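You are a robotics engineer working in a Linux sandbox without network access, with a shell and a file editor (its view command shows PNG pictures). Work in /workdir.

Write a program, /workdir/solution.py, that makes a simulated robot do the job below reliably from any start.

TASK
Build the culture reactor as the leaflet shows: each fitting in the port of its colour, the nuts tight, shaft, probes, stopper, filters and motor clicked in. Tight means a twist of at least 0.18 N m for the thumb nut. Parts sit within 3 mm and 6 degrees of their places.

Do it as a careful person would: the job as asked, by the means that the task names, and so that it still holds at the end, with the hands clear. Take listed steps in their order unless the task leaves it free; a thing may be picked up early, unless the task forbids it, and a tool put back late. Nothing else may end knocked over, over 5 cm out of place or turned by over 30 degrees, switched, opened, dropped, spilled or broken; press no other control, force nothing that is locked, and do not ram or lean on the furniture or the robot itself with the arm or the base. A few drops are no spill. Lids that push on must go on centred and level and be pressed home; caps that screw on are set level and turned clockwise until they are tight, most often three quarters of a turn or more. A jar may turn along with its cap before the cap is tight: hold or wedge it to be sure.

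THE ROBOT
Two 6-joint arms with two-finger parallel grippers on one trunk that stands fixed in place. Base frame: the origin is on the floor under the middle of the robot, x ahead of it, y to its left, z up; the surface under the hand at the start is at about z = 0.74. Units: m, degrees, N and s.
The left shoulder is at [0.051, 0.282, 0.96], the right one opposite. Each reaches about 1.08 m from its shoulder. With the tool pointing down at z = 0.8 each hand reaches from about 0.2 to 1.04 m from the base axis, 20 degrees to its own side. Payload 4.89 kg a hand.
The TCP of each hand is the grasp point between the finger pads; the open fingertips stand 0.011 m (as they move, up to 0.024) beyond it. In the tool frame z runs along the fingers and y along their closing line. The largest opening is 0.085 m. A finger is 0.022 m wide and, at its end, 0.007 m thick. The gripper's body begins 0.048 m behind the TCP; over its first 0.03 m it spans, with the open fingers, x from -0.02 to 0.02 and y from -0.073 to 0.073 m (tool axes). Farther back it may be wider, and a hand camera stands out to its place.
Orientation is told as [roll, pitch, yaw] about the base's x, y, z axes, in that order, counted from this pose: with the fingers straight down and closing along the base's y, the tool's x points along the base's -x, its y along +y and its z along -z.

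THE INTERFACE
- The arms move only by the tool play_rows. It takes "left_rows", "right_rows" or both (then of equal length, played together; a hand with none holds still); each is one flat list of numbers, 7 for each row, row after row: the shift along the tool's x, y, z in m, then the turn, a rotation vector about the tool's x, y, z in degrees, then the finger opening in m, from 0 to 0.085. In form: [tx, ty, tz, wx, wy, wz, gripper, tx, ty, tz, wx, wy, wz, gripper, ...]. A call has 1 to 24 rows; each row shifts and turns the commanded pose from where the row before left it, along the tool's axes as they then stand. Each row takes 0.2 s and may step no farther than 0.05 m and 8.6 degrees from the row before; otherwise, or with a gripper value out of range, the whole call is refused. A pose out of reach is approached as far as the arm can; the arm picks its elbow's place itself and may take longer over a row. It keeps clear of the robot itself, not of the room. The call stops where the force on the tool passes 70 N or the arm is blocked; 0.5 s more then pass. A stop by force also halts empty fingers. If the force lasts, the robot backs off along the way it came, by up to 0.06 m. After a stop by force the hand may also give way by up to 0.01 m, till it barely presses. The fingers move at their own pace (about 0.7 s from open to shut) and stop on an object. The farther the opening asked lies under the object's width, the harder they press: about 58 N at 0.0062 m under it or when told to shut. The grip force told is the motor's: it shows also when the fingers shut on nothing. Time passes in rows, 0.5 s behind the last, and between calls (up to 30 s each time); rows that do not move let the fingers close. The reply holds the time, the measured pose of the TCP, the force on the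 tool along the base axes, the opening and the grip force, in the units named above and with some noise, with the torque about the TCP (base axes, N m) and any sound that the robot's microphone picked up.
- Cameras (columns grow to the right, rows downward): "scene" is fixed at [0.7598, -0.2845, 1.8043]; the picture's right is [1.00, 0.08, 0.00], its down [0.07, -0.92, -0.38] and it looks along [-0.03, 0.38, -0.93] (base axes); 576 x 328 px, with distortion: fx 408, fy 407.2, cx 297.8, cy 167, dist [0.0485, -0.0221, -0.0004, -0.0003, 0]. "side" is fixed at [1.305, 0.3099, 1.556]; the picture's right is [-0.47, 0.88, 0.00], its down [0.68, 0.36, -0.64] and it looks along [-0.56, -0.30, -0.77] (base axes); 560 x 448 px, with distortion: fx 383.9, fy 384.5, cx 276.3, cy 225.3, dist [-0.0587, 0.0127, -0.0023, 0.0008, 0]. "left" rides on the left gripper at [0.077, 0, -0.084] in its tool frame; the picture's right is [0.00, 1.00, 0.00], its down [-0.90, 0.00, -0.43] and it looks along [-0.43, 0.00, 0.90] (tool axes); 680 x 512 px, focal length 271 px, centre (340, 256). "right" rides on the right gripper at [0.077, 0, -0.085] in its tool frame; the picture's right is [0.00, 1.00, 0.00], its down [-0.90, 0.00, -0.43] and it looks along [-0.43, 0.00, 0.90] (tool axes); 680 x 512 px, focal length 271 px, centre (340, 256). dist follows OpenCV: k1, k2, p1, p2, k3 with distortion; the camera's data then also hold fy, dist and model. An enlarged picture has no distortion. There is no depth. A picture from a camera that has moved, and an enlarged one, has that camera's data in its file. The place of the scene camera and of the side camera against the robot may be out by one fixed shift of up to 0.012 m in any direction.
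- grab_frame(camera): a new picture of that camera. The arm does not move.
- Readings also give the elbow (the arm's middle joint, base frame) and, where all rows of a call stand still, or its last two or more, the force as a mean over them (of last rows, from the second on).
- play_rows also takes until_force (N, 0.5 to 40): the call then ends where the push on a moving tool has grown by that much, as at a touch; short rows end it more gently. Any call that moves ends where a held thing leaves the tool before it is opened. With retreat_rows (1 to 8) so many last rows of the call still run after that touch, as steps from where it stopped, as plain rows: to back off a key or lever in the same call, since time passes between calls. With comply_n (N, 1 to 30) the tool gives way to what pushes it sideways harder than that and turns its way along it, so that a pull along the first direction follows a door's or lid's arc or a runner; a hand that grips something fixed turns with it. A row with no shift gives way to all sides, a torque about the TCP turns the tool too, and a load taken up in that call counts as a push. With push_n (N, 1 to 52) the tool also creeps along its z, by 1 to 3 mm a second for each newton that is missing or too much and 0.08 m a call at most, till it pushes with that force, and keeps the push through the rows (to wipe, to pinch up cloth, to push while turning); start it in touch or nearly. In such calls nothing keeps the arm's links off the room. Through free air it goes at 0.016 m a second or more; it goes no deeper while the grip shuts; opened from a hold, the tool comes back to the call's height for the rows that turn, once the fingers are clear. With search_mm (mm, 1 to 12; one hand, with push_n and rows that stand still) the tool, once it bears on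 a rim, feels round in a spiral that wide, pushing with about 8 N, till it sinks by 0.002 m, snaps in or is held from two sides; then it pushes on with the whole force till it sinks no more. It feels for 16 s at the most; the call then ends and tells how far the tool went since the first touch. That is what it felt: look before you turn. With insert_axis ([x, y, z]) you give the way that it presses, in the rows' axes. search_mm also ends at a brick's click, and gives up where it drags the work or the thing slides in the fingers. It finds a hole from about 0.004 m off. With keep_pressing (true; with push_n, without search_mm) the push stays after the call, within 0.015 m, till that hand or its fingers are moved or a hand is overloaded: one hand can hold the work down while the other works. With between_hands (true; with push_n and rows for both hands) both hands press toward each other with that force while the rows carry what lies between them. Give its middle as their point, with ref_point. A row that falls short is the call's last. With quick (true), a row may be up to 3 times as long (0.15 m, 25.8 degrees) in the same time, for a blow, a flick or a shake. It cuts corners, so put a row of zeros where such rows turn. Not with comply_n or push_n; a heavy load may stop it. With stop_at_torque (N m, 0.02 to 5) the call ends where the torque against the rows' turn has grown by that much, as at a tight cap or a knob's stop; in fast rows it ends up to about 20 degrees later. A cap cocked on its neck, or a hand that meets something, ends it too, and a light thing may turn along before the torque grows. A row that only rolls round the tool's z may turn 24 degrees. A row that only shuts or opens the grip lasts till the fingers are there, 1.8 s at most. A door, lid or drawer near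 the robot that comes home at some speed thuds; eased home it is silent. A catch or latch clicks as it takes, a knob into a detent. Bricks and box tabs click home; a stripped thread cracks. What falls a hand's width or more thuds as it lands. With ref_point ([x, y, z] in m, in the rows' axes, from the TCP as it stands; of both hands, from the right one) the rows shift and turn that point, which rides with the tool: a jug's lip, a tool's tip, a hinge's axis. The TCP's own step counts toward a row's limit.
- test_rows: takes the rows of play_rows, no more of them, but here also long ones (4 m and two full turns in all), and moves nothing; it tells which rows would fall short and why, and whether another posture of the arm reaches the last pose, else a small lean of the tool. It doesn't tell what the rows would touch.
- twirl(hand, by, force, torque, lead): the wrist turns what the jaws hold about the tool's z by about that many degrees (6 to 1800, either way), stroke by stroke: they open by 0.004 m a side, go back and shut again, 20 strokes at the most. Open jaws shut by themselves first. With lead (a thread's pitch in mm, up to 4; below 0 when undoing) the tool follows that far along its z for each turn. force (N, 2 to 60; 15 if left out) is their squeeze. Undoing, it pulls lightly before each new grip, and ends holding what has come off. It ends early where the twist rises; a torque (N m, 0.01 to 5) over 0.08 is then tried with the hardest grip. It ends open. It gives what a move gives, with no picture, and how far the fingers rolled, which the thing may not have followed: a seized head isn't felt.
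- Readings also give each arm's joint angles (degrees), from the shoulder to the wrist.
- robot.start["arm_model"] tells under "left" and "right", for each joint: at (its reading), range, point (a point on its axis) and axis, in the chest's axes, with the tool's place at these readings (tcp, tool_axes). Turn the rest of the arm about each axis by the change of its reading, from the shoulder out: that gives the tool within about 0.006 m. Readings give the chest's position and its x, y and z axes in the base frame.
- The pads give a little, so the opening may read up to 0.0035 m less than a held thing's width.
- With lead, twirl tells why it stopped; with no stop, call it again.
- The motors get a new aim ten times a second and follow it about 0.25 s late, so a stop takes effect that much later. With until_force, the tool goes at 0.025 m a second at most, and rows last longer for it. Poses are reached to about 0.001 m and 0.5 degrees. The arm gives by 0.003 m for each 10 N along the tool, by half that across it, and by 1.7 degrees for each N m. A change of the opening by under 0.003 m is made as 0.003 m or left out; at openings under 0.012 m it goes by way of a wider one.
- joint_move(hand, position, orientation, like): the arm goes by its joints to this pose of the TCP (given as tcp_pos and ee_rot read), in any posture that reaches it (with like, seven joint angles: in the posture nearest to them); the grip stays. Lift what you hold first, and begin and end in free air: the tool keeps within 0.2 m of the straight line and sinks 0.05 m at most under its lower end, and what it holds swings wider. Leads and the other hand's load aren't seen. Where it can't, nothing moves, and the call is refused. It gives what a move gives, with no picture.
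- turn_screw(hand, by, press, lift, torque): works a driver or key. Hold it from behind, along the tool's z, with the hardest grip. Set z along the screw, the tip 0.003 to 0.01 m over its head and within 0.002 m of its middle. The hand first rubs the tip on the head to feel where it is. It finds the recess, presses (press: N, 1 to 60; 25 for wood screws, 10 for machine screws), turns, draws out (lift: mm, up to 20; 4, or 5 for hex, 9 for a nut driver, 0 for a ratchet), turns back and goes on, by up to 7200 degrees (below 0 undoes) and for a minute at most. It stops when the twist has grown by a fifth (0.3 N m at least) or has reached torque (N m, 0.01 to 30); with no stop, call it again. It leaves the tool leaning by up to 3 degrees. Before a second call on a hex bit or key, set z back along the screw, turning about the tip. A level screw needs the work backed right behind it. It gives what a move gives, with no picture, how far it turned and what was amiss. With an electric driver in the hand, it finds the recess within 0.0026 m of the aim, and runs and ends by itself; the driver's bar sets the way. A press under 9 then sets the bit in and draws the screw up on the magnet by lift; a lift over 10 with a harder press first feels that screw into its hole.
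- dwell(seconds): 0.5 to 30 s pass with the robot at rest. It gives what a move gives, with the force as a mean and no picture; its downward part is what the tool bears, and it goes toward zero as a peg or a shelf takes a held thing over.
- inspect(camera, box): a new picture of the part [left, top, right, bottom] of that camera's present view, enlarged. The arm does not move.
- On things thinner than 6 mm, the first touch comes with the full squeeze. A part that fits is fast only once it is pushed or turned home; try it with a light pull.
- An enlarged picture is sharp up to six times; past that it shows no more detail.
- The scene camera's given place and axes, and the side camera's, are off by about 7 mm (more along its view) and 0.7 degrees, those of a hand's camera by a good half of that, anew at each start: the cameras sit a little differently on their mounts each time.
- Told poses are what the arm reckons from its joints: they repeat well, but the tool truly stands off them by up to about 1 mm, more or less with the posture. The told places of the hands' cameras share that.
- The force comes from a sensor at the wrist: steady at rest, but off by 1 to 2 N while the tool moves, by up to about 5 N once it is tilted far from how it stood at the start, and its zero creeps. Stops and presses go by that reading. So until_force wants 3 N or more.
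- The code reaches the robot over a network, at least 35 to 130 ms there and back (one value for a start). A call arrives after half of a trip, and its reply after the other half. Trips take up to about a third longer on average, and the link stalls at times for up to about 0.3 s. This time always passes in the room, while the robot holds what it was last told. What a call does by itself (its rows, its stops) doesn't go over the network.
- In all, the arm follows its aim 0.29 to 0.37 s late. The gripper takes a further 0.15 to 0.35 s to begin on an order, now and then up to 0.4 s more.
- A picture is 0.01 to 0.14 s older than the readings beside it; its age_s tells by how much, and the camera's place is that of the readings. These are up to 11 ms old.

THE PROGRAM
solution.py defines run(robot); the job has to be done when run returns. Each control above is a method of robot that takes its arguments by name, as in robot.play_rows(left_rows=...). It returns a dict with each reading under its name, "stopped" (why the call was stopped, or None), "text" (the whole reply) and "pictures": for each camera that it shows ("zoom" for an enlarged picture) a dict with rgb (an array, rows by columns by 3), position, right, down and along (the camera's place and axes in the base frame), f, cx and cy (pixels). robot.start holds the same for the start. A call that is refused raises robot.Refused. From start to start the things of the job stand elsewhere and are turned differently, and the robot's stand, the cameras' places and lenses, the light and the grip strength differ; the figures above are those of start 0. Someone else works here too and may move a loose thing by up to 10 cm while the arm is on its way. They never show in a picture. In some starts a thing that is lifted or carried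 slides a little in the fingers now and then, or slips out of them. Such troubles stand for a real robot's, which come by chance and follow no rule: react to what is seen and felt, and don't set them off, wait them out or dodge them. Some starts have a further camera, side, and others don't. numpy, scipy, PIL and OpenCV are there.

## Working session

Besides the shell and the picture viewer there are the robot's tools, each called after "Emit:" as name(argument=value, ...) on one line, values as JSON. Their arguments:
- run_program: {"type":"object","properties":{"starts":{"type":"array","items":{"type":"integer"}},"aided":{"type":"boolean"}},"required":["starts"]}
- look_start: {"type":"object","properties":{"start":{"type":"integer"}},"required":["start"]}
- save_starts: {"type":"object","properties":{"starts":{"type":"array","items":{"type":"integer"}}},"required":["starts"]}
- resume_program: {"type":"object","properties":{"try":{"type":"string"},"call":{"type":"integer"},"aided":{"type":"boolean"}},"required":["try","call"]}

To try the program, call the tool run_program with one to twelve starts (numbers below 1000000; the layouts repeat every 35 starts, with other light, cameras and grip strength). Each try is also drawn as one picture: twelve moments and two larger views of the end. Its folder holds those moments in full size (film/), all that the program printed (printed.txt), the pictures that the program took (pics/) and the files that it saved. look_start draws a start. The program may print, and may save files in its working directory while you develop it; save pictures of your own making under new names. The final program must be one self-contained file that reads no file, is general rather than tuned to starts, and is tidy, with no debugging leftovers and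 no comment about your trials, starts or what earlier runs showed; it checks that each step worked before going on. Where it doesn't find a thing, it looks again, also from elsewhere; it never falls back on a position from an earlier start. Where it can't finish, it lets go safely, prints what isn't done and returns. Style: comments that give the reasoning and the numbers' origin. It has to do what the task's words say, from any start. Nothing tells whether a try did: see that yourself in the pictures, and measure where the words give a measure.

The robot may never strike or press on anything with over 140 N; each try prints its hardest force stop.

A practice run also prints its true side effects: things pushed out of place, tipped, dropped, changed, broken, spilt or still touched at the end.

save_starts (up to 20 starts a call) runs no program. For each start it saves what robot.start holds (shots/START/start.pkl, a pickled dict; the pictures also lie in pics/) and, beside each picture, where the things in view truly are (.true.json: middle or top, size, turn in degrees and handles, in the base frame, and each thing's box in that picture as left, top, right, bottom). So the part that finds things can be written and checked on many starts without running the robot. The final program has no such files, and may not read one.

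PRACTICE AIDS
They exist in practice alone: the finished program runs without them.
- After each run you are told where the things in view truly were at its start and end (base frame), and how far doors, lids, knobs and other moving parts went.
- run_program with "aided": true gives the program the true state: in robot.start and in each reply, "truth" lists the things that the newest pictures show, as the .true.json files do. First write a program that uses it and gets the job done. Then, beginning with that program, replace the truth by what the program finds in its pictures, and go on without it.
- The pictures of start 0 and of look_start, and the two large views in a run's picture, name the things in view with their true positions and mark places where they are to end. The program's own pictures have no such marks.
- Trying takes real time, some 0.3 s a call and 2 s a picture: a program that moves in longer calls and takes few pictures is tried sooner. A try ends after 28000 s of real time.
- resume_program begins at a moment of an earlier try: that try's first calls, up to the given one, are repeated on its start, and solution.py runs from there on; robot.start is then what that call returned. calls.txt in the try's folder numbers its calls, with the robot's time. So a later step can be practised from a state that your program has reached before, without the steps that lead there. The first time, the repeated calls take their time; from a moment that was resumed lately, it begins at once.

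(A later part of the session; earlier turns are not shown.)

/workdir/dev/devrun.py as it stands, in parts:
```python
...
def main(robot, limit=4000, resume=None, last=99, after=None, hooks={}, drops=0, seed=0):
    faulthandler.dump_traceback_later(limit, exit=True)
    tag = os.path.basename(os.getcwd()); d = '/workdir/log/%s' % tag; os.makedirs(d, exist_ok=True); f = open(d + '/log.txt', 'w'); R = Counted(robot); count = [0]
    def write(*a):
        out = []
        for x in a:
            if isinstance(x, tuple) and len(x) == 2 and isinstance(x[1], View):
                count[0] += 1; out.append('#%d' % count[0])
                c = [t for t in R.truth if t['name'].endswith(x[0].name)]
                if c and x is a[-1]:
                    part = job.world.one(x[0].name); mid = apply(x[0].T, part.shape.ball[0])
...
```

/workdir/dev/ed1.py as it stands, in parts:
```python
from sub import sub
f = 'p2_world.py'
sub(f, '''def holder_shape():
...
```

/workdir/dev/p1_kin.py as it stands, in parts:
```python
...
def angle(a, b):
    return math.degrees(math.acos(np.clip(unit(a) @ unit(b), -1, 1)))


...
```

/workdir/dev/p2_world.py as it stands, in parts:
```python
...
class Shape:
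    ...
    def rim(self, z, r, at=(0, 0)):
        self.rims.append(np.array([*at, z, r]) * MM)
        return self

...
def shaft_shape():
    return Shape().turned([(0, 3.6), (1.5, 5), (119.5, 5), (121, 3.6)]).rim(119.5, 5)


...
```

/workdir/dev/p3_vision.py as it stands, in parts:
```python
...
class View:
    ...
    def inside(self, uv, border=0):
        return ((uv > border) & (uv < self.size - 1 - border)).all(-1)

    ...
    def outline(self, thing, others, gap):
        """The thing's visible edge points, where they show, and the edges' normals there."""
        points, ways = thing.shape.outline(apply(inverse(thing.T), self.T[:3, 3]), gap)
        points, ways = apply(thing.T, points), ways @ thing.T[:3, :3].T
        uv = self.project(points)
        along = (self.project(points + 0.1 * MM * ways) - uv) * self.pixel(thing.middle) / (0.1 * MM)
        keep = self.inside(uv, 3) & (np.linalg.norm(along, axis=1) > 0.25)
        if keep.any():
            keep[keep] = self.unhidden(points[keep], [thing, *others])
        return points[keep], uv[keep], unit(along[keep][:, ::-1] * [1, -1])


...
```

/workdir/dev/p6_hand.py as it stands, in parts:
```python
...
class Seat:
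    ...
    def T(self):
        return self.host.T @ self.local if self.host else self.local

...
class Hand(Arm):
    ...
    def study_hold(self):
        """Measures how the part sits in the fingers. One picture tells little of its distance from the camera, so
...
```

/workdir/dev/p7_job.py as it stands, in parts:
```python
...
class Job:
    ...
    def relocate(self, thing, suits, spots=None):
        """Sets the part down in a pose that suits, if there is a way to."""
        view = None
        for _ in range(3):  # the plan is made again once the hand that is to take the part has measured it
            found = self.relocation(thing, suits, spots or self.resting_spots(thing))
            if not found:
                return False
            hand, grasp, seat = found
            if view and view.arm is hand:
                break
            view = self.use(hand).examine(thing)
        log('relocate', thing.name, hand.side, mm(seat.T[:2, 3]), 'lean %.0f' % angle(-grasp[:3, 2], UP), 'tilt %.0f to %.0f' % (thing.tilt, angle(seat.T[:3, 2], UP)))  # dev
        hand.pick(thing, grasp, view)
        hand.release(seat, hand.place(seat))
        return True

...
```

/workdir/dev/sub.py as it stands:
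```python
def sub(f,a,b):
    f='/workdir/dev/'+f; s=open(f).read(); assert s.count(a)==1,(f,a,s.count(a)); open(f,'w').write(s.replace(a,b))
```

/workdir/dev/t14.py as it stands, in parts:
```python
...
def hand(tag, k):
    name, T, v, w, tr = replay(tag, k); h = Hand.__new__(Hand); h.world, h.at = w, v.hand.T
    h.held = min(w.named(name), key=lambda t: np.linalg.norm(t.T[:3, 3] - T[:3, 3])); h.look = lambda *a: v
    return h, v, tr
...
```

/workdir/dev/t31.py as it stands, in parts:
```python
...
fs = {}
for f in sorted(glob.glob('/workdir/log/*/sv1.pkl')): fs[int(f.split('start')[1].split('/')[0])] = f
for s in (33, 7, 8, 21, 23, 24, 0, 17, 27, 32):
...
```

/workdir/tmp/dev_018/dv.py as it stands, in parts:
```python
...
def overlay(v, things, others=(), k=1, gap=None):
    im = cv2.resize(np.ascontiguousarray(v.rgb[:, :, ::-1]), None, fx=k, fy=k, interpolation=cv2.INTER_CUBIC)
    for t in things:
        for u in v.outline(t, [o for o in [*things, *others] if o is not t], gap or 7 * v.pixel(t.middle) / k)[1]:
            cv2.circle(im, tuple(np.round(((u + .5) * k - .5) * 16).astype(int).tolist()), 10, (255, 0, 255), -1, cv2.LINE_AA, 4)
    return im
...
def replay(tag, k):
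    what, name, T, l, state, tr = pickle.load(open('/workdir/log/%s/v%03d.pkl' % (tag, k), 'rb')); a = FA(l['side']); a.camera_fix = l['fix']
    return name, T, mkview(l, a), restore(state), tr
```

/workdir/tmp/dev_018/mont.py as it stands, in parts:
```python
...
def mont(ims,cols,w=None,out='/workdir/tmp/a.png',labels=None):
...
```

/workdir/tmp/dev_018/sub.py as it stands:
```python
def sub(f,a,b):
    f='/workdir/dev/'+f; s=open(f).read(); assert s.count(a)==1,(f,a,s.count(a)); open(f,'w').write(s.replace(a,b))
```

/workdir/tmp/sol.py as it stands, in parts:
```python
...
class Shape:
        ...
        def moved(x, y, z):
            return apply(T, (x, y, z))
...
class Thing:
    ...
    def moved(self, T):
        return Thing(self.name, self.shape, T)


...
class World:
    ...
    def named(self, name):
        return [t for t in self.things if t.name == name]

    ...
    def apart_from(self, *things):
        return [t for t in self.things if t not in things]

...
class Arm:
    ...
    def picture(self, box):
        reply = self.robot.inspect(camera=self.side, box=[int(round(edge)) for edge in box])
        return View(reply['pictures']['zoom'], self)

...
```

View /workdir/tmp/a.png

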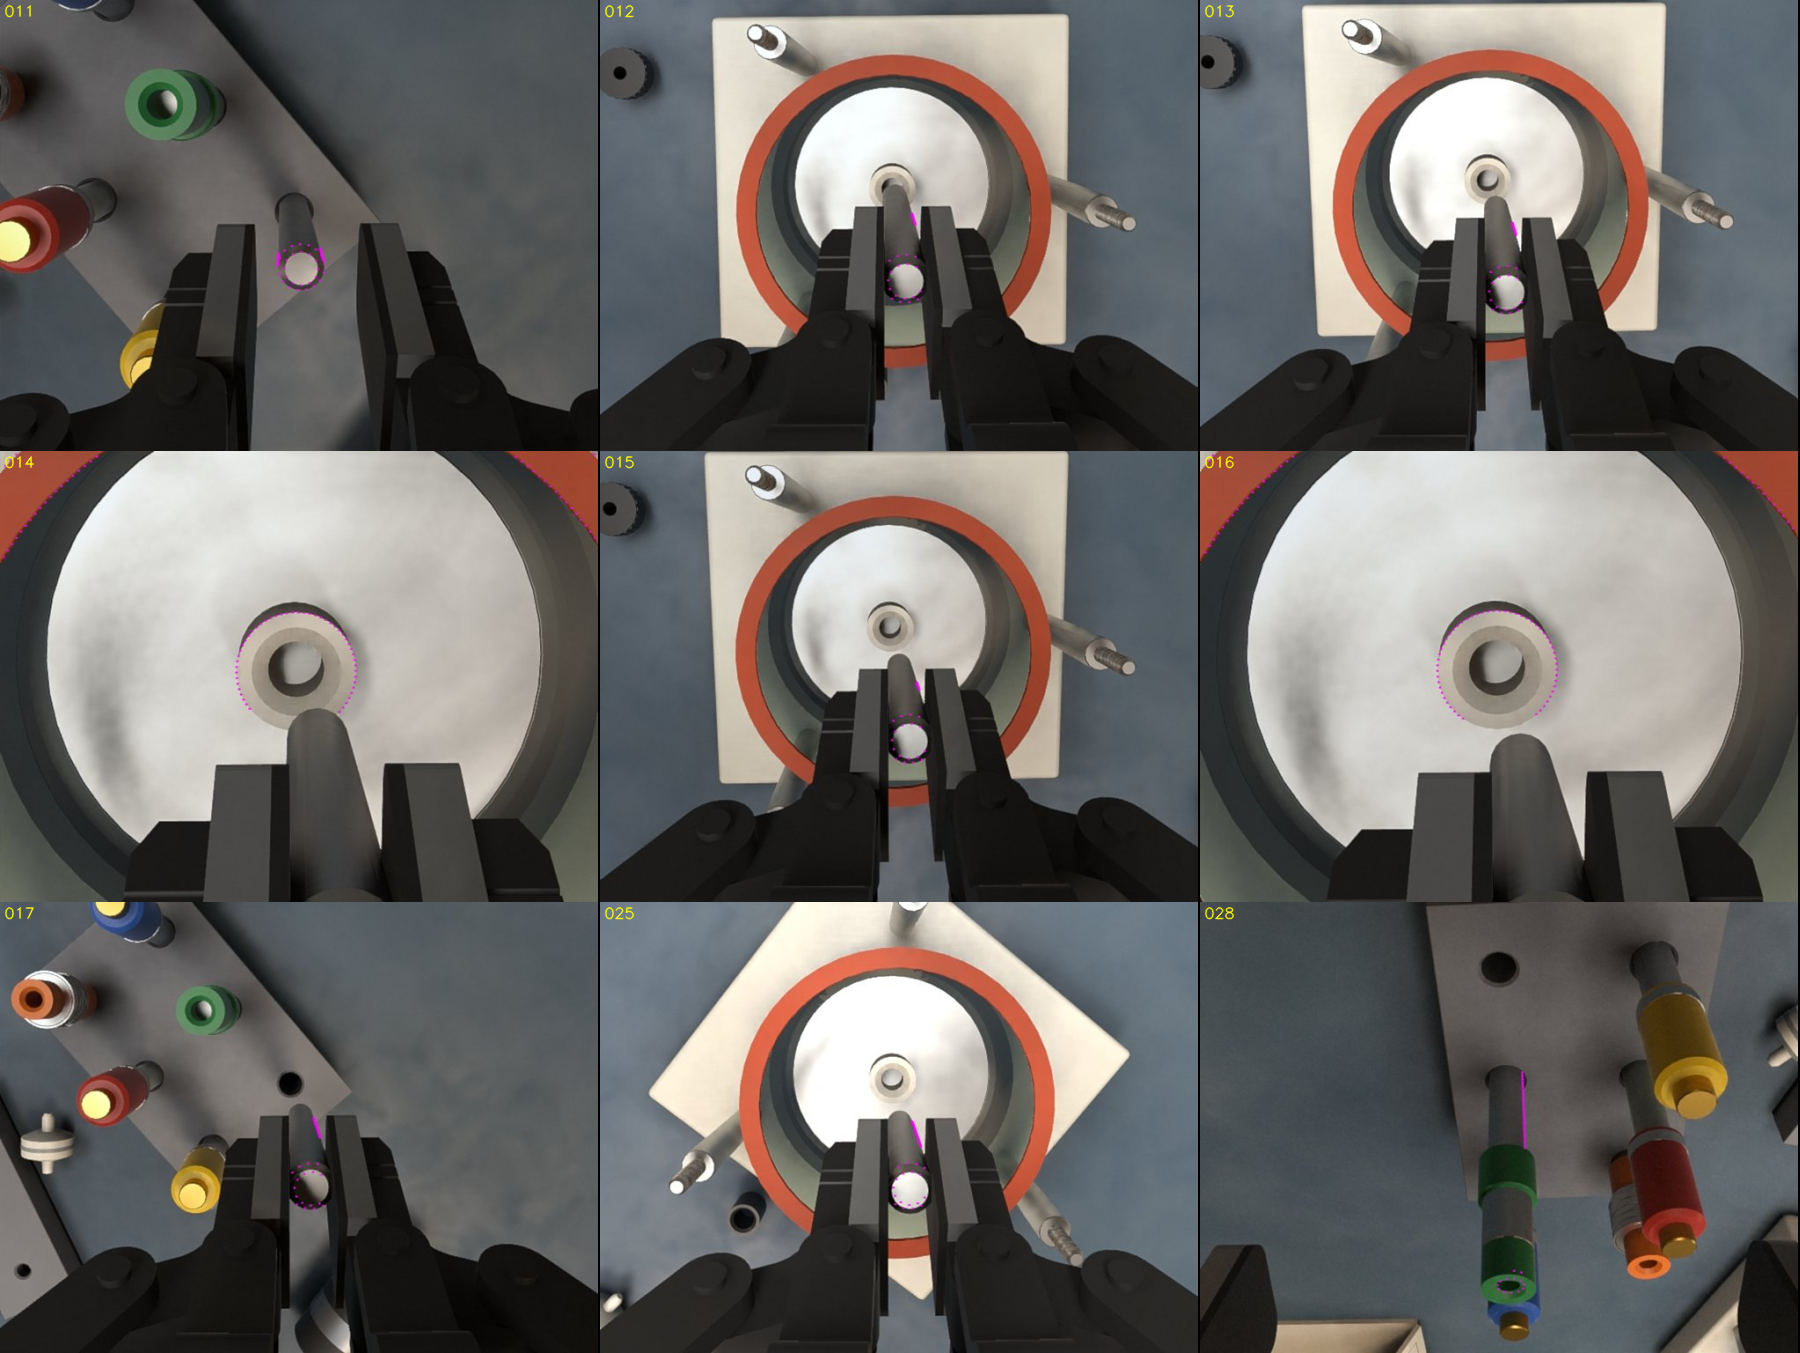

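```bash
cd /workdir/dev; cat p5_survey.py; ls /workdir/log | wc -l; grep -c " hold " /workdir/log/02[0-6]*/log.txt | tr '\n' ' ' | sed 's#/workdir/log/##g; s#/log.txt##g'
```

```text
from p4_arm import *


# ---------------------------------------------------------------- finding things on the bench

class Plan:
    """Several pictures laid over each other as seen from above. Only what lies at the chosen height coincides."""
    CELL = 3 * MM

    def __init__(self, views, low=(0.15, -0.65), high=(1.4, 0.7)):
        self.views, self.low = views, np.array(low[:2])
        self.size = tuple(int(n) for n in (np.array(high[:2]) - self.low) / self.CELL)
        self.chromas, self.layers = [view.chroma() for view in views], {}

    def laid(self, images, z):
        """The images, one for each view, on the level z, and where each of them reaches."""
        maps, masks = [], []
        for view, image in zip(self.views, images):
            lens = np.array([[view.f, 0, view.centre[0]], [0, view.f, view.centre[1]], [0, 0, 1]])
            level = np.array([[self.CELL, 0, self.low[0]], [0, self.CELL, self.low[1]], [0, 0, z], [0, 0, 1]])
            H = lens @ inverse(view.T)[:3] @ level
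            ahead = np.add.outer(H[2, 1] * np.arange(self.size[1]), H[2, 0] * np.arange(self.size[0])) + H[2, 2] > 0
            both = cv2.warpPerspective(np.dstack([image, np.ones(image.shape[:2], np.float32)]), H, self.size,
                                       flags=cv2.INTER_LINEAR | cv2.WARP_INVERSE_MAP)
            maps.append(both[..., :-1])
            masks.append((both[..., -1:] > 0.99) & ahead[..., None])
        return np.array(maps), np.array(masks)

    def mean(self, images, z):
        maps, masks = self.laid(images, z)
        return (maps * masks).sum(0) / np.maximum(masks.sum(0), min(2, len(maps))).astype(np.float32)

    def colour(self, name, z):
        """How much each place looks like that colour; 'bench' is any bluish, 'other' any other colour."""
        if (name, z) not in self.layers:
            if name in COLOURS:
                images = [np.exp(-((c - np.float32(COLOURS[name])) ** 2).sum(2) / 0.18) for c in self.chromas]
            else:
                # The bench fills over a fifth of what a camera has seen, and each camera has its own cast.
                blues = [(view.arm, c[..., 1] - c[..., 0]) for view, c in zip(self.views, self.chromas)]
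                least = {arm: np.percentile([b[::8, ::8] for a, b in blues if a is arm], 85) - 0.15 for arm, _ in blues}
                images = [((blue > least[arm]) == (name == 'bench')).astype(np.float32) for arm, blue in blues]
            self.layers[name, z] = self.mean([cv2.GaussianBlur(i, (0, 0), 1.5) for i in images], z)[..., 0]
        return self.layers[name, z]

    def grain(self, z):
        """As View.grain, for edges that lie on that level."""
        if z not in self.layers:
            maps, masks = self.laid([view.blurred(0.9) for view in self.views], z)
            total, count = 0, 0
            for image, mask in zip(maps, masks):
                mask = cv2.erode(mask.astype(np.uint8), np.ones((3, 3)))[..., None]
                total, count = total + edge_grain(image, 0.05) * mask, count + mask
            self.layers[z] = cv2.GaussianBlur(total / np.maximum(count, 2).astype(np.float32), (0, 0), 0.7)
        return self.layers[z]

    def cell(self, point):
        return (np.asarray(point)[..., :2] - self.low) / self.CELL

    def point(self, cell):
        return np.asarray(cell) * self.CELL + self.low

    def hunt(self, marks, yaws, allowed):
        """The best place and turn for a pattern. `marks(yaw)` lists its (map, offset, weight)."""
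        x, y, w, h = cv2.boundingRect(allowed.astype(np.uint8))
        best = -np.inf, None
        for yaw in yaws:
            score = np.zeros((h, w), np.float32)
            for layer, offset, weight in marks(yaw):
                middle = np.array([x + (w - 1) / 2, y + (h - 1) / 2]) + np.round(offset[:2] / self.CELL)
                cv2.scaleAdd(cv2.getRectSubPix(layer, (w, h), middle), weight, score, score)
            _, top, _, (u, v) = cv2.minMaxLoc(score, allowed[y:y + h, x:x + w].astype(np.uint8))
            if top > best[0]:
                best = top, standing(*self.point((x + u, y + v)), yaw=yaw)
        return best[1]

    def hunt_colours(self, spots, yaws, allowed):
        def marks(yaw):
            return [(self.colour(colour, round(TABLE + p[2], 3)), turn(UP, yaw) @ p, 1 / len(spots)) for p, colour in spots]
        return self.hunt(marks, yaws, allowed)

    def hunt_outline(self, corners, z, yaws, allowed):
        """As above, for a polygon of edges on one level."""
        grain = cv2.split(self.grain(z))
        sides = list(zip(corners, np.roll(corners, -1, 0)))
        points = [(a + (b - a) * k, bearing(b - a) + 90) for a, b in sides
                  for k in np.linspace(0.1, 0.9, round(np.linalg.norm(b - a) / 0.012))]

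        def marks(yaw):
            return [(grain[k], turn(UP, yaw)[:2, :2] @ p, heading(2 * (normal + yaw))[k] / len(points))
                    for p, normal in points for k in (0, 1)]
        return self.hunt(marks, yaws, allowed)

    def area(self, polygon, grown=0.0):
        mask = np.zeros(self.size[::-1], np.uint8)
        cv2.fillConvexPoly(mask, cv2.convexHull(np.round(self.cell(polygon)).astype(np.int32)), 1)
        if grown > 0:
            return cv2.distanceTransform(1 - mask, cv2.DIST_L2, 3) * self.CELL <= grown
        return cv2.distanceTransform(mask, cv2.DIST_L2, 3) * self.CELL > -grown

    def bench(self):
        """The corners of the rectangle round the large bluish patches."""
        blue = cv2.morphologyEx((self.colour('bench', TABLE) > 0.6).astype(np.uint8), cv2.MORPH_OPEN, np.ones((7, 7)))
        patches, _ = cv2.findContours(blue, cv2.RETR_EXTERNAL, cv2.CHAIN_APPROX_SIMPLE)
        least = max(map(cv2.contourArea, patches)) / 12
        return self.point(cv2.boxPoints(cv2.minAreaRect(np.concatenate([p for p in patches if cv2.contourArea(p) > least]))))

    def clutter(self, known, shelves):
        """Places on the shelves with edges that the known things do not account for, strongest first."""
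        images, places = [], []
        for view in self.views:
            plain = plain_parts(view, shelves[0], known)
            detail = ((view.blurred(0.6) - view.blurred(2.4)) ** 2).sum(2)  # shadows are too soft to show in this
            image = np.dstack([plain * detail / (detail + 0.1 + 10 * np.median(detail[::4, ::4])), plain])
            images.append(cv2.GaussianBlur(image, (0, 0), 1.2))
        for shelf in shelves:
            z, allowed = shelf[0, 2], self.area(shelf)
            maps, masks = self.laid(images, z + 0.012)
            edges, seen = cv2.split(cv2.GaussianBlur((maps * masks).sum(0), (0, 0), 8 * MM / self.CELL))
            density = edges / np.maximum(seen, 1.5)
            if shelf is shelves[0]:
                floor = np.median(density[allowed & (seen > 0.5)])
            peaks = (density == cv2.dilate(density, np.ones((11, 11)))) & (density > floor + 0.15) & allowed
            places += [(density[v, u] - floor, np.r_[self.point((u, v)), z]) for v, u in np.argwhere(peaks)]
        self.strengths = sorted([round(float(s), 2) for s, _ in places], reverse=True)  # dev
        return [place for _, place in sorted(places, key=lambda place: -place[0])]


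def plain_parts(view, bench, known):
    """Where the picture ought to show no edges: on the bench beside the known things, and on their broad tops."""
    plain = np.zeros(view.rgb.shape[:2], np.uint8)

    def paint(points, value):
        points = points[apply(inverse(view.T), points)[:, 2] > 0.03]
        if len(points):
            hull = cv2.convexHull(view.project(points).astype(np.int32))
            cv2.polylines(cv2.fillConvexPoly(plain, hull, value), [hull], True, 0, 3)
    paint(bench, 1)
    for thing in sorted(known, key=lambda thing: (thing.shelf if thing.name in SHELVES else thing.skin)[:, 2].max()):
        paint(thing.skin, 0)
        if thing.name in SHELVES:
            paint(thing.shelf, 1)
            holes = [shift_grid(r, r / 4) + (x, y, z) for x, y, z, r in thing.shape.rims]
            for points in holes + [p for p in thing.shape.pieces if p[:, 2].max() > (SHELVES[thing.name] + 1) * MM]:
                paint(apply(thing.T, points), 0)
    for points in view.hand.shape.pieces:
        paint(apply(view.hand.T, points), 0)
    return cv2.erode(plain, np.ones((11, 11))).astype(np.float32)


BIG = ('base', 'rack', 'leaflet', 'head plate', 'holder')  # in the order in which they are hunted


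def rectangle(length, width):
    return np.array([(-1, -1), (1, -1), (1, 1), (-1, 1)]) * [length / 2, width / 2]


def leaflet_spots():
    """Paper along the sheet's lower edge, bench before it and beside its ends."""
    along = np.linspace(-0.2, 0.2, 11)
    spots = [((x, 0.008, 0), 'other') for x in along] + [((x, -0.008, 0), 'bench') for x in along]
    for x, y in itertools.product((-1, 1), (0.02, 0.06, 0.1, 0.14)):
        spots += [((x * 0.2, y, 0), 'other'), ((x * 0.22, y, 0), 'bench')]
    return [(np.array(p), colour) for p, colour in spots]


def hunt_big_things(views, world, lost):
    """Finds the large things roughly. Gives each in one piece with all that it carries."""
    plan, side = Plan(views), bearing(world.bench[1] - world.bench[0])
    squarely = [side + quarter + skew for quarter in (0, 90, 180, 270) for skew in (-6, -3, 0, 3, 6)]
    free, wholes = plan.area(world.bench), []
    for thing in world.apart_from(*lost):
        if thing.name in BIG:
            free[plan.area(thing.skin, 0.005)] = False

    def hunt(whole, others, allowed):
        """Hunts it by what stands out most, then turns and shifts it till its outline fits. Tells how well."""
        spots = [spot for spot in whole.shape.spots if spot[1] != 'black']
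        if whole.name == 'leaflet':
            T, yaws, reach = plan.hunt_colours(leaflet_spots(), squarely, allowed), (-1.5, 0, 1.5), 12 * MM
        elif len(spots) < 12:
            low, high = whole.shape.box
            T = plan.hunt_outline(rectangle(*(high - low)[:2]), TABLE + high[2], range(0, 180, 4), allowed)
            yaws, reach = (-2, 0, 2, 178, 180, 182), 6 * MM
        else:
            T = plan.hunt_colours(spots, range(0, 360, 6), allowed)
            yaws, reach = (range(0, 360, 5), 2 * MM) if whole.name == 'base' else ((-4, 0, 4), 6 * MM)
        near = [view for view in views if view.inside(view.project(whole.moved(T).skin)).mean() > 0.1]
        whole.T = best_poses(whole, spins(T, yaws), near, others, shift_grid(reach, 2 * MM), 2 * MM)[0]
        return loose_agreement(whole, near, others, 8 * MM, 2 * MM)
    for thing in lost:
        (whole, others), allowed, trials = world.whole(thing), free.copy(), []
        for _ in range(4):  # what looks most like it may be something else
            trials.append((hunt(whole, [t for t in others if not t.lost], allowed), whole.T))
            allowed[plan.area(whole.T[None, :3, 3], 0.04)] = False
            if trials[-1][0] > 0.5:
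                break
        score, whole.T = max(trials, key=lambda trial: trial[0])
        log('  hunt', thing.name, *['%.2f' % trial[0] for trial in trials])  # dev
        thing.lost = score < 0.35
        if not thing.lost:
            world.move(thing, whole.T)
            wholes.append(whole)
            free[plan.area(whole.skin, 0.01)] = False
    return wholes


def align_cameras(views, things):
    """Finds roughly how far the two cameras sit aside on their mounts: by as much as makes all pictures show
    each thing in one place. An offset of the camera shows as the opposite shift of the thing."""
    step, arms = 2 * MM, list({view.arm: None for view in views})
    field = np.mgrid[:1, -18:19, -18:19][::-1].reshape(3, -1).T * step
    asides, shifts = shift_grid(0.018, step), shift_grid(0.016, step)
    unlikely = 0.01 * (np.linalg.norm(asides, axis=1) / 0.005) ** 2  # against metres of outline that fit
    total = -np.add.outer(unlikely, unlikely)
    for thing in things:
        scores = {arm: np.zeros((len(shifts), len(asides)), np.float32) for arm in arms}
        for view in views:
            score, length = agreement(thing, [view], [t for t in things if t is not thing], field, step)
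            seen = shifts[:, None] - asides @ view.T[:3, :3].T
            scores[view.arm] += sample(np.float32(length * score.reshape(37, 37)), seen[..., :2] / step + 18)
        total += functools.reduce(np.maximum, map(np.add.outer, *scores.values()))
    for arm, k in zip(arms, np.unravel_index(total.argmax(), total.shape)):
        arm.camera_fix = arm.camera_fix @ pose(asides[k])


def find_big_things(views, world):
    """Checks the large things, and looks for those that are lost."""
    things = [world.one(name) for name in BIG if not world.one(name).carrier]
    for thing in things:
        if not thing.lost and thing.name != 'leaflet':
            whole, others = world.whole(thing)
            score, length = agreement(whole, views, others, tolerance=1.5 * MM)
            log('  check', thing.name, '%.2f' % score[0], mm(length))  # dev
            thing.lost = score[0] < 0.2
    lost = [thing for thing in things if thing.lost]
    if world.bench is None:
        world.bench = Plan(views).bench()
        align_cameras(views, [whole for whole in hunt_big_things(views, world, lost) if whole.name != 'leaflet'])
        world.bench = Plan(views).bench()
    wholes = hunt_big_things(views, world, lost)
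    arms = [] if len(lost) < len(BIG) else list({view.arm: None for view in views})  # few things tell too little
    for _ in range(3 if arms else 1):  # a camera that sits far out along its view is only caught step by step
        refine({whole: freedom(5 * MM, yaw=3) for whole in wholes}, views, [], np.array([8, 6, 4, 2.5, 1.5, 1]) * MM, arms)
    for whole in wholes:
        world.move(world.one(whole.name), whole.T)


def poses_on(place, kind, tilts):
    """The part's poses with its middle over the place and its lowest point on that level: for each tilt of its
    axis, turned all round in steps that move its outline by some 6 mm."""
    step = next(a for a in (15, 10, 6, 4) if math.radians(a) * kind.shape.ball[1] < 6 * MM or a == 4)
    corners, poses = kind.shape.outline(UP, 2 * MM)[0], []
    for tilt in tilts:
        upright = not 5 < tilt < 175
        for spin in range(0, 1 if upright else kind.period or 1, 20):
            R = turn((0, 1, 0), tilt) @ turn(UP, spin)
            rest = pose((-R[0, 2] * kind.length / 2, 0, -(corners @ R[2]).min()), R)
            poses += [standing(*place, yaw) @ rest for yaw in range(0, kind.period or step if upright else 360, step)]
    return poses


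def nearest_views(views, point, others, count):
    """The views that show the point best."""
    def shows(view):
        return view.inside(view.project(point), 0.025 / view.pixel(point)) and view.unhidden(point[None], others)[0]
    return sorted(filter(shows, views), key=lambda view: angle(view.T[:3, 3] - point, UP))[:count]


def evidence(thing, views, others):
    """How much speaks for a part: what its agreement has over that of a wrong part on the same spot, weighted by
    the length of its outline."""
    score, length = agreement(thing, views, others, tolerance=0.6 * MM)
    return (score[0] - 0.25) * math.sqrt(length)


def fit_part(name, poses, views, others, reach, leaning=False):
    """The part in the best of the poses, shifted by up to `reach`. A rough fit may favour the wrong tilt, so the
    best poses of each tilt are refined. A leaning part may also tilt further and lie higher."""
    model, trials = Thing(name, KINDS[name].shape, poses[0]), []
    step = max(1.5 * MM, reach / 16)
    for _, group in itertools.groupby(poses, lambda T: round(T[2, 2], 3)):
        group = list(group)
        for T in best_poses(model, group, views, others, shift_grid(reach, step), 0.8 * step)[:min(len(group) // 8 + 1, 4)]:
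            trials.append(model.moved(T))
            room = freedom(2 * MM, 3 * MM, 6, 6) if leaning else freedom(2 * MM, yaw=6)
            refine({trials[-1]: room}, views, others, (3 * MM, 2 * MM, 1 * MM) if leaning else (2 * MM, 1 * MM))
    return max(trials, key=lambda trial: evidence(trial, views, others))


def holes_for(thing, world):
    """The holes that the part could stand in: what they are in, and its pose there."""
    rack, holder = world.one('rack'), world.one('holder')
    if thing.name == 'filter':  # on its cone, 10 mm from its end
        return [(holder, holder.T @ pose(np.array([x, 0, HOLDER_TOP - 10]) * MM)) for x, _ in HOLDER_HOLES]
    return [(rack, rack.T @ rack_place(name)) for name in RACK if thing.name in RACK]


def find_small_parts(views, world, loose):
    """Checks the loose parts, and looks for those that are lost: where they last were, in holes, and on the bench
    as the kit is laid out. Gives those that it found."""
    def trial(name, poses, point, reach, carrier=None):
        near = nearest_views(views, point, known, 3)
        seen = fit_part(name, poses, near, known, reach)
        seen.carrier = carrier
        return evidence(seen, near, known), seen

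    def in_place(thing, carrier, T):
        return trial(thing.name, [T], thing.moved(T).middle + thing.shape.ball[1] * UP, 3 * MM, carrier)
    known = [t for t in world.things[1:] if not t.lost and t not in loose]
    for thing in loose:
        thing.lost = thing.lost or in_place(thing, None, thing.T)[0] < 0.03
    wanted, known, plan = [t for t in world.things if t.lost], [t for t in world.things[1:] if not t.lost], Plan(views)
    trials = [in_place(t, *where) for t in wanted for where in [(t.carrier, t.T), *holes_for(t, world)]]
    for place, name in itertools.product(plan.clutter(known, world.shelves()[:1])[:30], {t.name for t in wanted}):
        kind = KINDS[name]
        poses = poses_on(place, kind, kind.rests[:1] if name in RACK else [kind.tilt])
        trials.append(trial(name, poses, place + 0.012 * UP, max(16 * MM, kind.length / 2)))
    trials = sorted([trial for trial in trials if trial[0] > 0.03], key=lambda trial: -trial[0])

    @functools.cache
    def apart(a, b):
        return a.shape.distance(apply(inverse(a.T), b.middle[None]), 0.01)[0] > 8 * MM

    def consistent(first):
        chosen = []
        for gain, seen in [first, *trials]:
            missing = sum(t.name == seen.name for t in wanted) - sum(t.name == seen.name for _, t in chosen)
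            if missing and all(apart(other, seen) for _, other in chosen):
                chosen.append((gain, seen))
        return chosen
    # The hub of an impeller may fit the sleeve better than the sleeve does, so it is the sum that counts.
    for gain, seen in max(map(consistent, trials), key=lambda chosen: sum(gain for gain, _ in chosen), default=[]):
        thing = next(t for t in wanted if t.lost and t.name == seen.name)
        thing.T, thing.carrier, thing.lost = seen.T, seen.carrier, False
        log('  found', thing.name, mm(thing.middle), 'tilt %.0f gain %.3f' % (thing.tilt, gain))  # dev
    return [t for t in wanted if not t.lost]
48
020_start12:0 020_start14:0 020_start17:0 020_start19:0 020_start20:0 021_start8:2 023_start18:0 023_start27:0 023_start28:0 023_start29:0 023_start30:0 023_start32:0 024_start18:21 024_start33:23 025_start18:1 026_start1:29 026_start13:0 026_start21:26 026_start23:0 026_start24:32 026_start31:8 026_start34:21 026_start4:5 
```

```bash
cd /workdir/dev; df -h /workdir | tail -1; du -sh /workdir/log; grep -c " hold " /workdir/log/*/log.txt | grep -v ":0" | tr '\n' ' ' | sed 's#/workdir/log/##g; s#/log.txt##g'; echo; cat > t30.py <<'EOF'
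"""replay study_hold on stored pictures; error of the middle against the truth"""
import glob, re, sys, os
from p7_job import *
import dv, p1_kin
np.set_printoptions(precision=1, suppress=True)
want = sys.argv[1].split(','); tags = sys.argv[2:] or ['0']
ims = []
for f in sorted(f for t in tags for f in glob.glob('/workdir/log/%s*/log.txt' % t)):
    tag = f.split('/')[-2]; lean = None
    for l in open(f):
        m = re.search(r' hold .*#(\d+) true-seen', l)
        if not m: continue
        k = int(m.group(1)); name, T, view, w, tr = dv.replay(tag, k)
        if not any(x in name for x in want): continue
        thing = min(w.named(name), key=lambda t: np.linalg.norm(t.T[:3, 3] - T[:3, 3]))
        h = Hand.__new__(Hand); h.world, h.held, h.at = w, thing, view.hand.T; h.look = lambda *a: view
        t = min([t for t in tr if t['name'].endswith(name)], key=lambda t: np.linalg.norm(t['centre'] - thing.middle))
        before, old = thing.T, thing.moved(T); out = []; p1_kin.LOG[:] = [lambda *a: out.append(a)]
        h.study_hold()
        e = lambda X: (t['centre'] - thing.moved(X).middle) * 1e3
        print(tag[:3] + tag[9:], k, name[:9], 'lean %.0f' % angle(-h.at[:3, 2], UP), 'tilt', t['tilt'], '| prior', e(before), '| old', e(T), '%.1f' % old.tilt, '| new', e(thing.T), '%.1f' % thing.tilt, out[0][1], out[0][3], out[0][4])
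        ims.append(dv.overlay(view, [thing], w.apart_from(thing)))
if ims: dv.mont(ims[:12], 4, 480)
EOF
./py t30.py shaft 024 025 026
```

```text
/dev/vda        252G  5.1G   77G   7% /
896M	/workdir/log
013_start26:7 016_start26:7 018_start0:29 018_start22:5 018_start26:30 018_start3:29 018_start7:22 018_start9:23 019_start11:20 019_start2:21 019_start22:8 019_start5:23 019_start7:14 019_start8:10 021_start8:2 024_start18:21 024_start33:23 025_start18:1 026_start1:29 026_start21:26 026_start24:32 026_start31:8 026_start34:21 026_start4:5 
02418 18 stirrer s lean 12 tilt 0 | prior [ 1.3  0.  -0.4] | old [ 2.   0.6 -0.3] 1.1 | new [ 2.   0.7 -0.3] 1.1 0.77 slid 0.80
02433 17 stirrer s lean 0 tilt 1 | prior [-0.4 -0.5  0.1] | old [-0.6 -0.7  0.1] 0.7 | new [-0.6 -0.7  0.1] 0.7 0.70 slid 0.70
0261 28 stirrer s lean 60 tilt 180 | prior [-0.2  0.2  0.4] | old [-0.9  0.5  0.2] 0.2 | new [-0.9  0.6  0.2] 0.2 0.85 slid 0.87
0261 32 stirrer s lean 12 tilt 180 | prior [ 0.6  0.5 -0.3] | old [ 0.4  1.7 -0.2] 0.7 | new [ 0.4  1.7 -0.2] 0.7 0.80 slid 0.83
02621 15 stirrer s lean 0 tilt 1 | prior [-0.8  1.3  0.6] | old [-0.2  1.2  0.7] 0.7 | new [-0.2  1.2  0.6] 0.7 0.74 slid 0.74
02624 8 stirrer s lean 0 tilt 0 | prior [-1.6  1.4  0.1] | old [-0.9  1.6  0.1] 0.3 | new [-0.9  1.6  0.1] 0.3 0.66 slid 0.67
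02631 12 stirrer s lean 22 tilt 0 | prior [ 0.1 -0.3 -0.3] | old [-2.3 -2.8 -0.8] 3.6 | new [-2.2 -2.7 -0.9] 3.5 0.64 SLID 0.74
02631 13 stirrer s lean 19 tilt 4 | prior [-2.4 -2.3 -0.3] | old [-2.5 -2.4 -0.1] 0.2 | new [-2.5 -2.4 -0.2] 0.2 0.74 slid 0.76
02631 15 stirrer s lean 18 tilt 5 | prior [-3.2 -2.6  0.2] | old [-2.1 -2.1  0.2] 1.6 | new [-2.1 -2.2  0.2] 1.6 0.77 slid 0.59
02631 17 stirrer s lean 20 tilt 5 | prior [-3.8 -1.3 -0.1] | old [-4.5 -1.7  4. ] 2.1 | new [-4.3 -1.5  2.3] 1.2 0.59 SLID 0.68
02631 18 stirrer s lean 18 tilt 7 | prior [-4.1 -1.9  4.4] | old [-3.4 -1.3  4.1] 1.2 | new [-3.5 -1.4  4.1] 0.9 0.66 slid 0.68
02631 25 stirrer s lean 19 tilt 7 | prior [-0.3 -4.2  4.7] | old [ 0.7 -4.6  9. ] 1.0 | new [ 0.7 -4.5  9. ] 0.9 0.75 SLID 0.83
02631 26 stirrer s lean 19 tilt 7 | prior [ 0.4 -5.   9.4] | old [ 0.4 -5.4  9.4] 0.4 | new [ 0.4 -5.5  9.4] 0.4 0.87 slid 0.87
02634 8 stirrer s lean 0 tilt 1 | prior [0.1 0.3 0.2] | old [-0.1  0.4  0.1] 0.4 | new [-0.1  0.4  0.1] 0.4 0.72 slid 0.72
0264 12 stirrer s lean 12 tilt 0 | prior [0.5 0.2 0.4] | old [1.6 1.5 2.7] 0.8 | new [1.6 1.5 2.9] 0.8 0.64 SLID 0.78
0264 13 stirrer s lean 11 tilt 1 | prior [1.5 1.7 2. ] | old [1.3 1.5 2. ] 0.4 | new [1.3 1.5 2. ] 0.4 0.82 slid 0.83
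```

```bash
cd /workdir/dev; cat > e.py <<'EOF'
from sub import sub
sub('p3_vision.py', """        keep = self.inside(uv, 3) & (np.linalg.norm(along, axis=1) > 0.25)
""", """        # A line that points nearly at the camera keeps fewer of its points, so that they do not crowd in the picture.
        tally = np.cumsum(np.minimum(2 * np.linalg.norm(along, axis=1), 1))
        keep = self.inside(uv, 3) & (np.diff(np.floor(tally + 0.5), prepend=0) > 0)
""")
sub('p2_world.py', ".rim(119.5, 5)\n", ".rim(1.5, 5).rim(119.5, 5)\n")
EOF
./py e.py; ./py t30.py shaft 024 025 026; grep -h " SLID " /workdir/log/01[89]*/log.txt /workdir/log/02[1-6]*/log.txt | cut -c1-220 | head -30
```

```text
02418 18 stirrer s lean 12 tilt 0 | prior [ 1.3  0.  -0.4] | old [ 2.   0.6 -0.3] 1.1 | new [ 1.3  0.2 -0.1] 0.2 0.78 slid 0.78
02433 17 stirrer s lean 0 tilt 1 | prior [-0.4 -0.5  0.1] | old [-0.6 -0.7  0.1] 0.7 | new [-0.5 -0.8  0.1] 0.8 0.66 slid 0.66
0261 28 stirrer s lean 60 tilt 180 | prior [-0.2  0.2  0.4] | old [-0.9  0.5  0.2] 0.2 | new [-1.2  0.1  0.2] 0.3 0.81 slid 0.83
0261 32 stirrer s lean 12 tilt 180 | prior [ 0.6  0.5 -0.3] | old [ 0.4  1.7 -0.2] 0.7 | new [ 0.1  1.2 -0.1] 0.0 0.81 slid 0.81
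02621 15 stirrer s lean 0 tilt 1 | prior [-0.8  1.3  0.6] | old [-0.2  1.2  0.7] 0.7 | new [-0.1  0.9  0.7] 1.0 0.71 slid 0.72
02624 8 stirrer s lean 0 tilt 0 | prior [-1.6  1.4  0.1] | old [-0.9  1.6  0.1] 0.3 | new [-0.9  1.6  0.1] 0.4 0.64 slid 0.65
02631 12 stirrer s lean 22 tilt 0 | prior [ 0.1 -0.3 -0.3] | old [-2.3 -2.8 -0.8] 3.6 | new [ 0.3 -0.  -0.2] 0.4 0.77 slid 0.77
02631 13 stirrer s lean 19 tilt 4 | prior [-2.4 -2.3 -0.3] | old [-2.5 -2.4 -0.1] 0.2 | new [0.6 0.9 1.6] 3.6 0.55 SLID 0.76
02631 15 stirrer s lean 18 tilt 5 | prior [-3.2 -2.6  0.2] | old [-2.1 -2.1  0.2] 1.6 | new [0.8 1.1 1. ] 5.4 0.37 SLID 0.80
02631 17 stirrer s lean 20 tilt 5 | prior [-3.8 -1.3 -0.1] | old [-4.5 -1.7  4. ] 2.1 | new [0.6 0.8 0.9] 4.6 0.44 SLID 0.70
02631 18 stirrer s lean 18 tilt 7 | prior [-4.1 -1.9  4.4] | old [-3.4 -1.3  4.1] 1.2 | new [-0.8 -0.2 -0.9] 5.5 0.31 SLID 0.53
02631 25 stirrer s lean 19 tilt 7 | prior [-0.3 -4.2  4.7] | old [ 0.7 -4.6  9. ] 1.0 | new [0.8 1.4 2.8] 6.6 0.44 SLID 0.83
02631 26 stirrer s lean 19 tilt 7 | prior [ 0.4 -5.   9.4] | old [ 0.4 -5.4  9.4] 0.4 | new [0.6 0.2 1.3] 7.3 0.40 SLID 0.81
02634 8 stirrer s lean 0 tilt 1 | prior [0.1 0.3 0.2] | old [-0.1  0.4  0.1] 0.4 | new [-0.1  0.   0.3] 0.5 0.70 slid 0.70
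0264 12 stirrer s lean 12 tilt 0 | prior [0.5 0.2 0.4] | old [1.6 1.5 2.7] 0.8 | new [0.9 1.2 0.1] 0.2 0.77 slid 0.78
0264 13 stirrer s lean 11 tilt 1 | prior [1.5 1.7 2. ] | old [1.3 1.5 2. ] 0.4 | new [1.5 1.6 2. ] 0.5 0.80 slid 0.80
53/100s hold 0.44 ([0.4, -0.8, -0.0], [0.9, 0.6, 0.1]) SLID 0.65 ([0.2, -1.8, -0.7], [-0.8, 0.1, -2.3]) #3 true-seen [-0.4, 1.4, 0.5] tilt 1
821/1375s hold 0.58 ([-1.0, -1.3, 0.3], [-2.4, 0.7, -0.0]) SLID 0.71 ([-0.7, -2.0, -1.3], [-2.2, -2.1, -0.4]) #106
921/1563s hold 0.53 ([-1.0, -0.3, 0.1], [-0.1, 0.6, -0.0]) SLID 0.73 ([-1.0, -0.2, -0.6], [0.2, -0.7, -0.2]) #117
579/1035s hold 0.15 ([-0.2, -0.0, 0.0], [-0.5, 0.8, 0.0]) SLID 0.30 ([-2.4, -2.1, -2.5], [1.0, -1.1, 1.9]) #70 true-seen [3.6, 4.3, 6.8] tilt 90
806/1464s hold 0.60 ([0.6, -0.2, 0.5], [-0.0, -0.0, 0.0]) SLID 0.70 ([3.0, 0.6, -0.0], [1.3, -3.7, -0.7]) #85 true-seen [-1.8, -0.0, -0.5] tilt 0
986/1800s hold 0.43 ([-0.6, -1.6, 0.5], [-0.8, 0.7, -0.5]) SLID 0.72 ([1.4, -2.7, 0.5], [-1.5, -0.3, -0.7]) #108 true-seen [-0.9, 0.4, -0.5] tilt 1
843/1460s hold 0.66 ([-0.4, -1.2, 0.4], [-0.8, 1.1, -0.1]) SLID 0.76 ([0.9, -1.9, -0.1], [-1.7, -0.9, -0.5]) #80 true-seen [-0.3, 1.0, -0.1] tilt 2
1017/1758s hold 0.72 ([-0.8, -0.7, 0.1], [-0.2, 0.8, -0.4]) SLID 0.81 ([-5.2, -4.7, -0.7], [-2.2, 3.2, -0.2]) #101 true-seen [0.6, 1.3, 0.5] tilt 3
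217/352s hold 0.49 ([-0.0, -0.5, 0.0], [-0.6, 0.3, -0.2]) SLID 0.84 ([0.2, 0.3, 0.3], [5.9, 1.3, -4.6]) #34 true-seen [-0.5, 0.8, -0.2] tilt 5
470/857s hold 0.32 ([0.3, -0.5, -0.1], [0.8, 0.0, 0.0]) SLID 0.62 ([1.1, -1.3, -1.5], [-0.2, -1.0, 0.8]) #57 true-seen [-0.8, 1.6, 0.5] tilt 1
733/1288s hold 0.60 ([-0.2, -1.1, -0.4], [-0.2, 0.1, -0.1]) SLID 0.68 ([-0.4, -1.2, -0.6], [0.2, 0.0, -0.2]) #87 true-seen [-1.1, 1.3, 0.7] tilt 0
860/1529s hold 0.58 ([0.5, 1.1, 0.0], [1.0, -0.1, 0.3]) SLID 0.76 ([1.5, -1.4, 1.3], [-0.0, -0.5, -1.2]) #100 true-seen [-1.0, 0.7, 0.0] tilt 1
947/1651s hold 0.54 ([0.2, -0.5, 1.0], [-0.2, 1.6, 0.0]) SLID 0.60 ([0.2, -0.5, 1.6], [0.7, -0.3, 0.6]) #116
1155/2002s hold 0.40 ([-0.5, -0.5, -0.2], [-0.2, 0.1, 0.0]) SLID 0.65 ([-0.4, -1.5, -0.1], [0.5, -0.8, 0.8]) #139
107/205s hold 0.60 ([1.9, 2.0, -0.1], [1.2, -1.0, 0.1]) SLID 0.75 ([4.9, 5.2, 0.6], [2.6, -2.4, 0.1]) #12 true-seen [-2.3, -2.8, -0.8] tilt 0
134/269s hold 0.60 ([-1.4, -0.4, -0.1], [-0.1, 0.8, -0.1]) SLID 0.67 ([2.7, 1.4, -4.1], [1.0, -1.9, 0.7]) #17 true-seen [-4.5, -1.7, 4.0] tilt 5
165/331s hold 0.76 ([-0.0, -3.9, 0.4], [-2.2, -0.1, 0.5]) SLID 0.84 ([-1.6, 1.1, -4.3], [0.7, 0.7, -0.5]) #25 true-seen [0.7, -4.6, 9.0] tilt 7
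106/188s hold 0.62 ([-1.3, -1.7, 0.1], [-0.6, 0.5, 0.5]) SLID 0.78 ([-0.4, -0.9, -2.3], [0.4, -0.7, 1.3]) #12 true-seen [1.6, 1.5, 2.7] tilt 0
```

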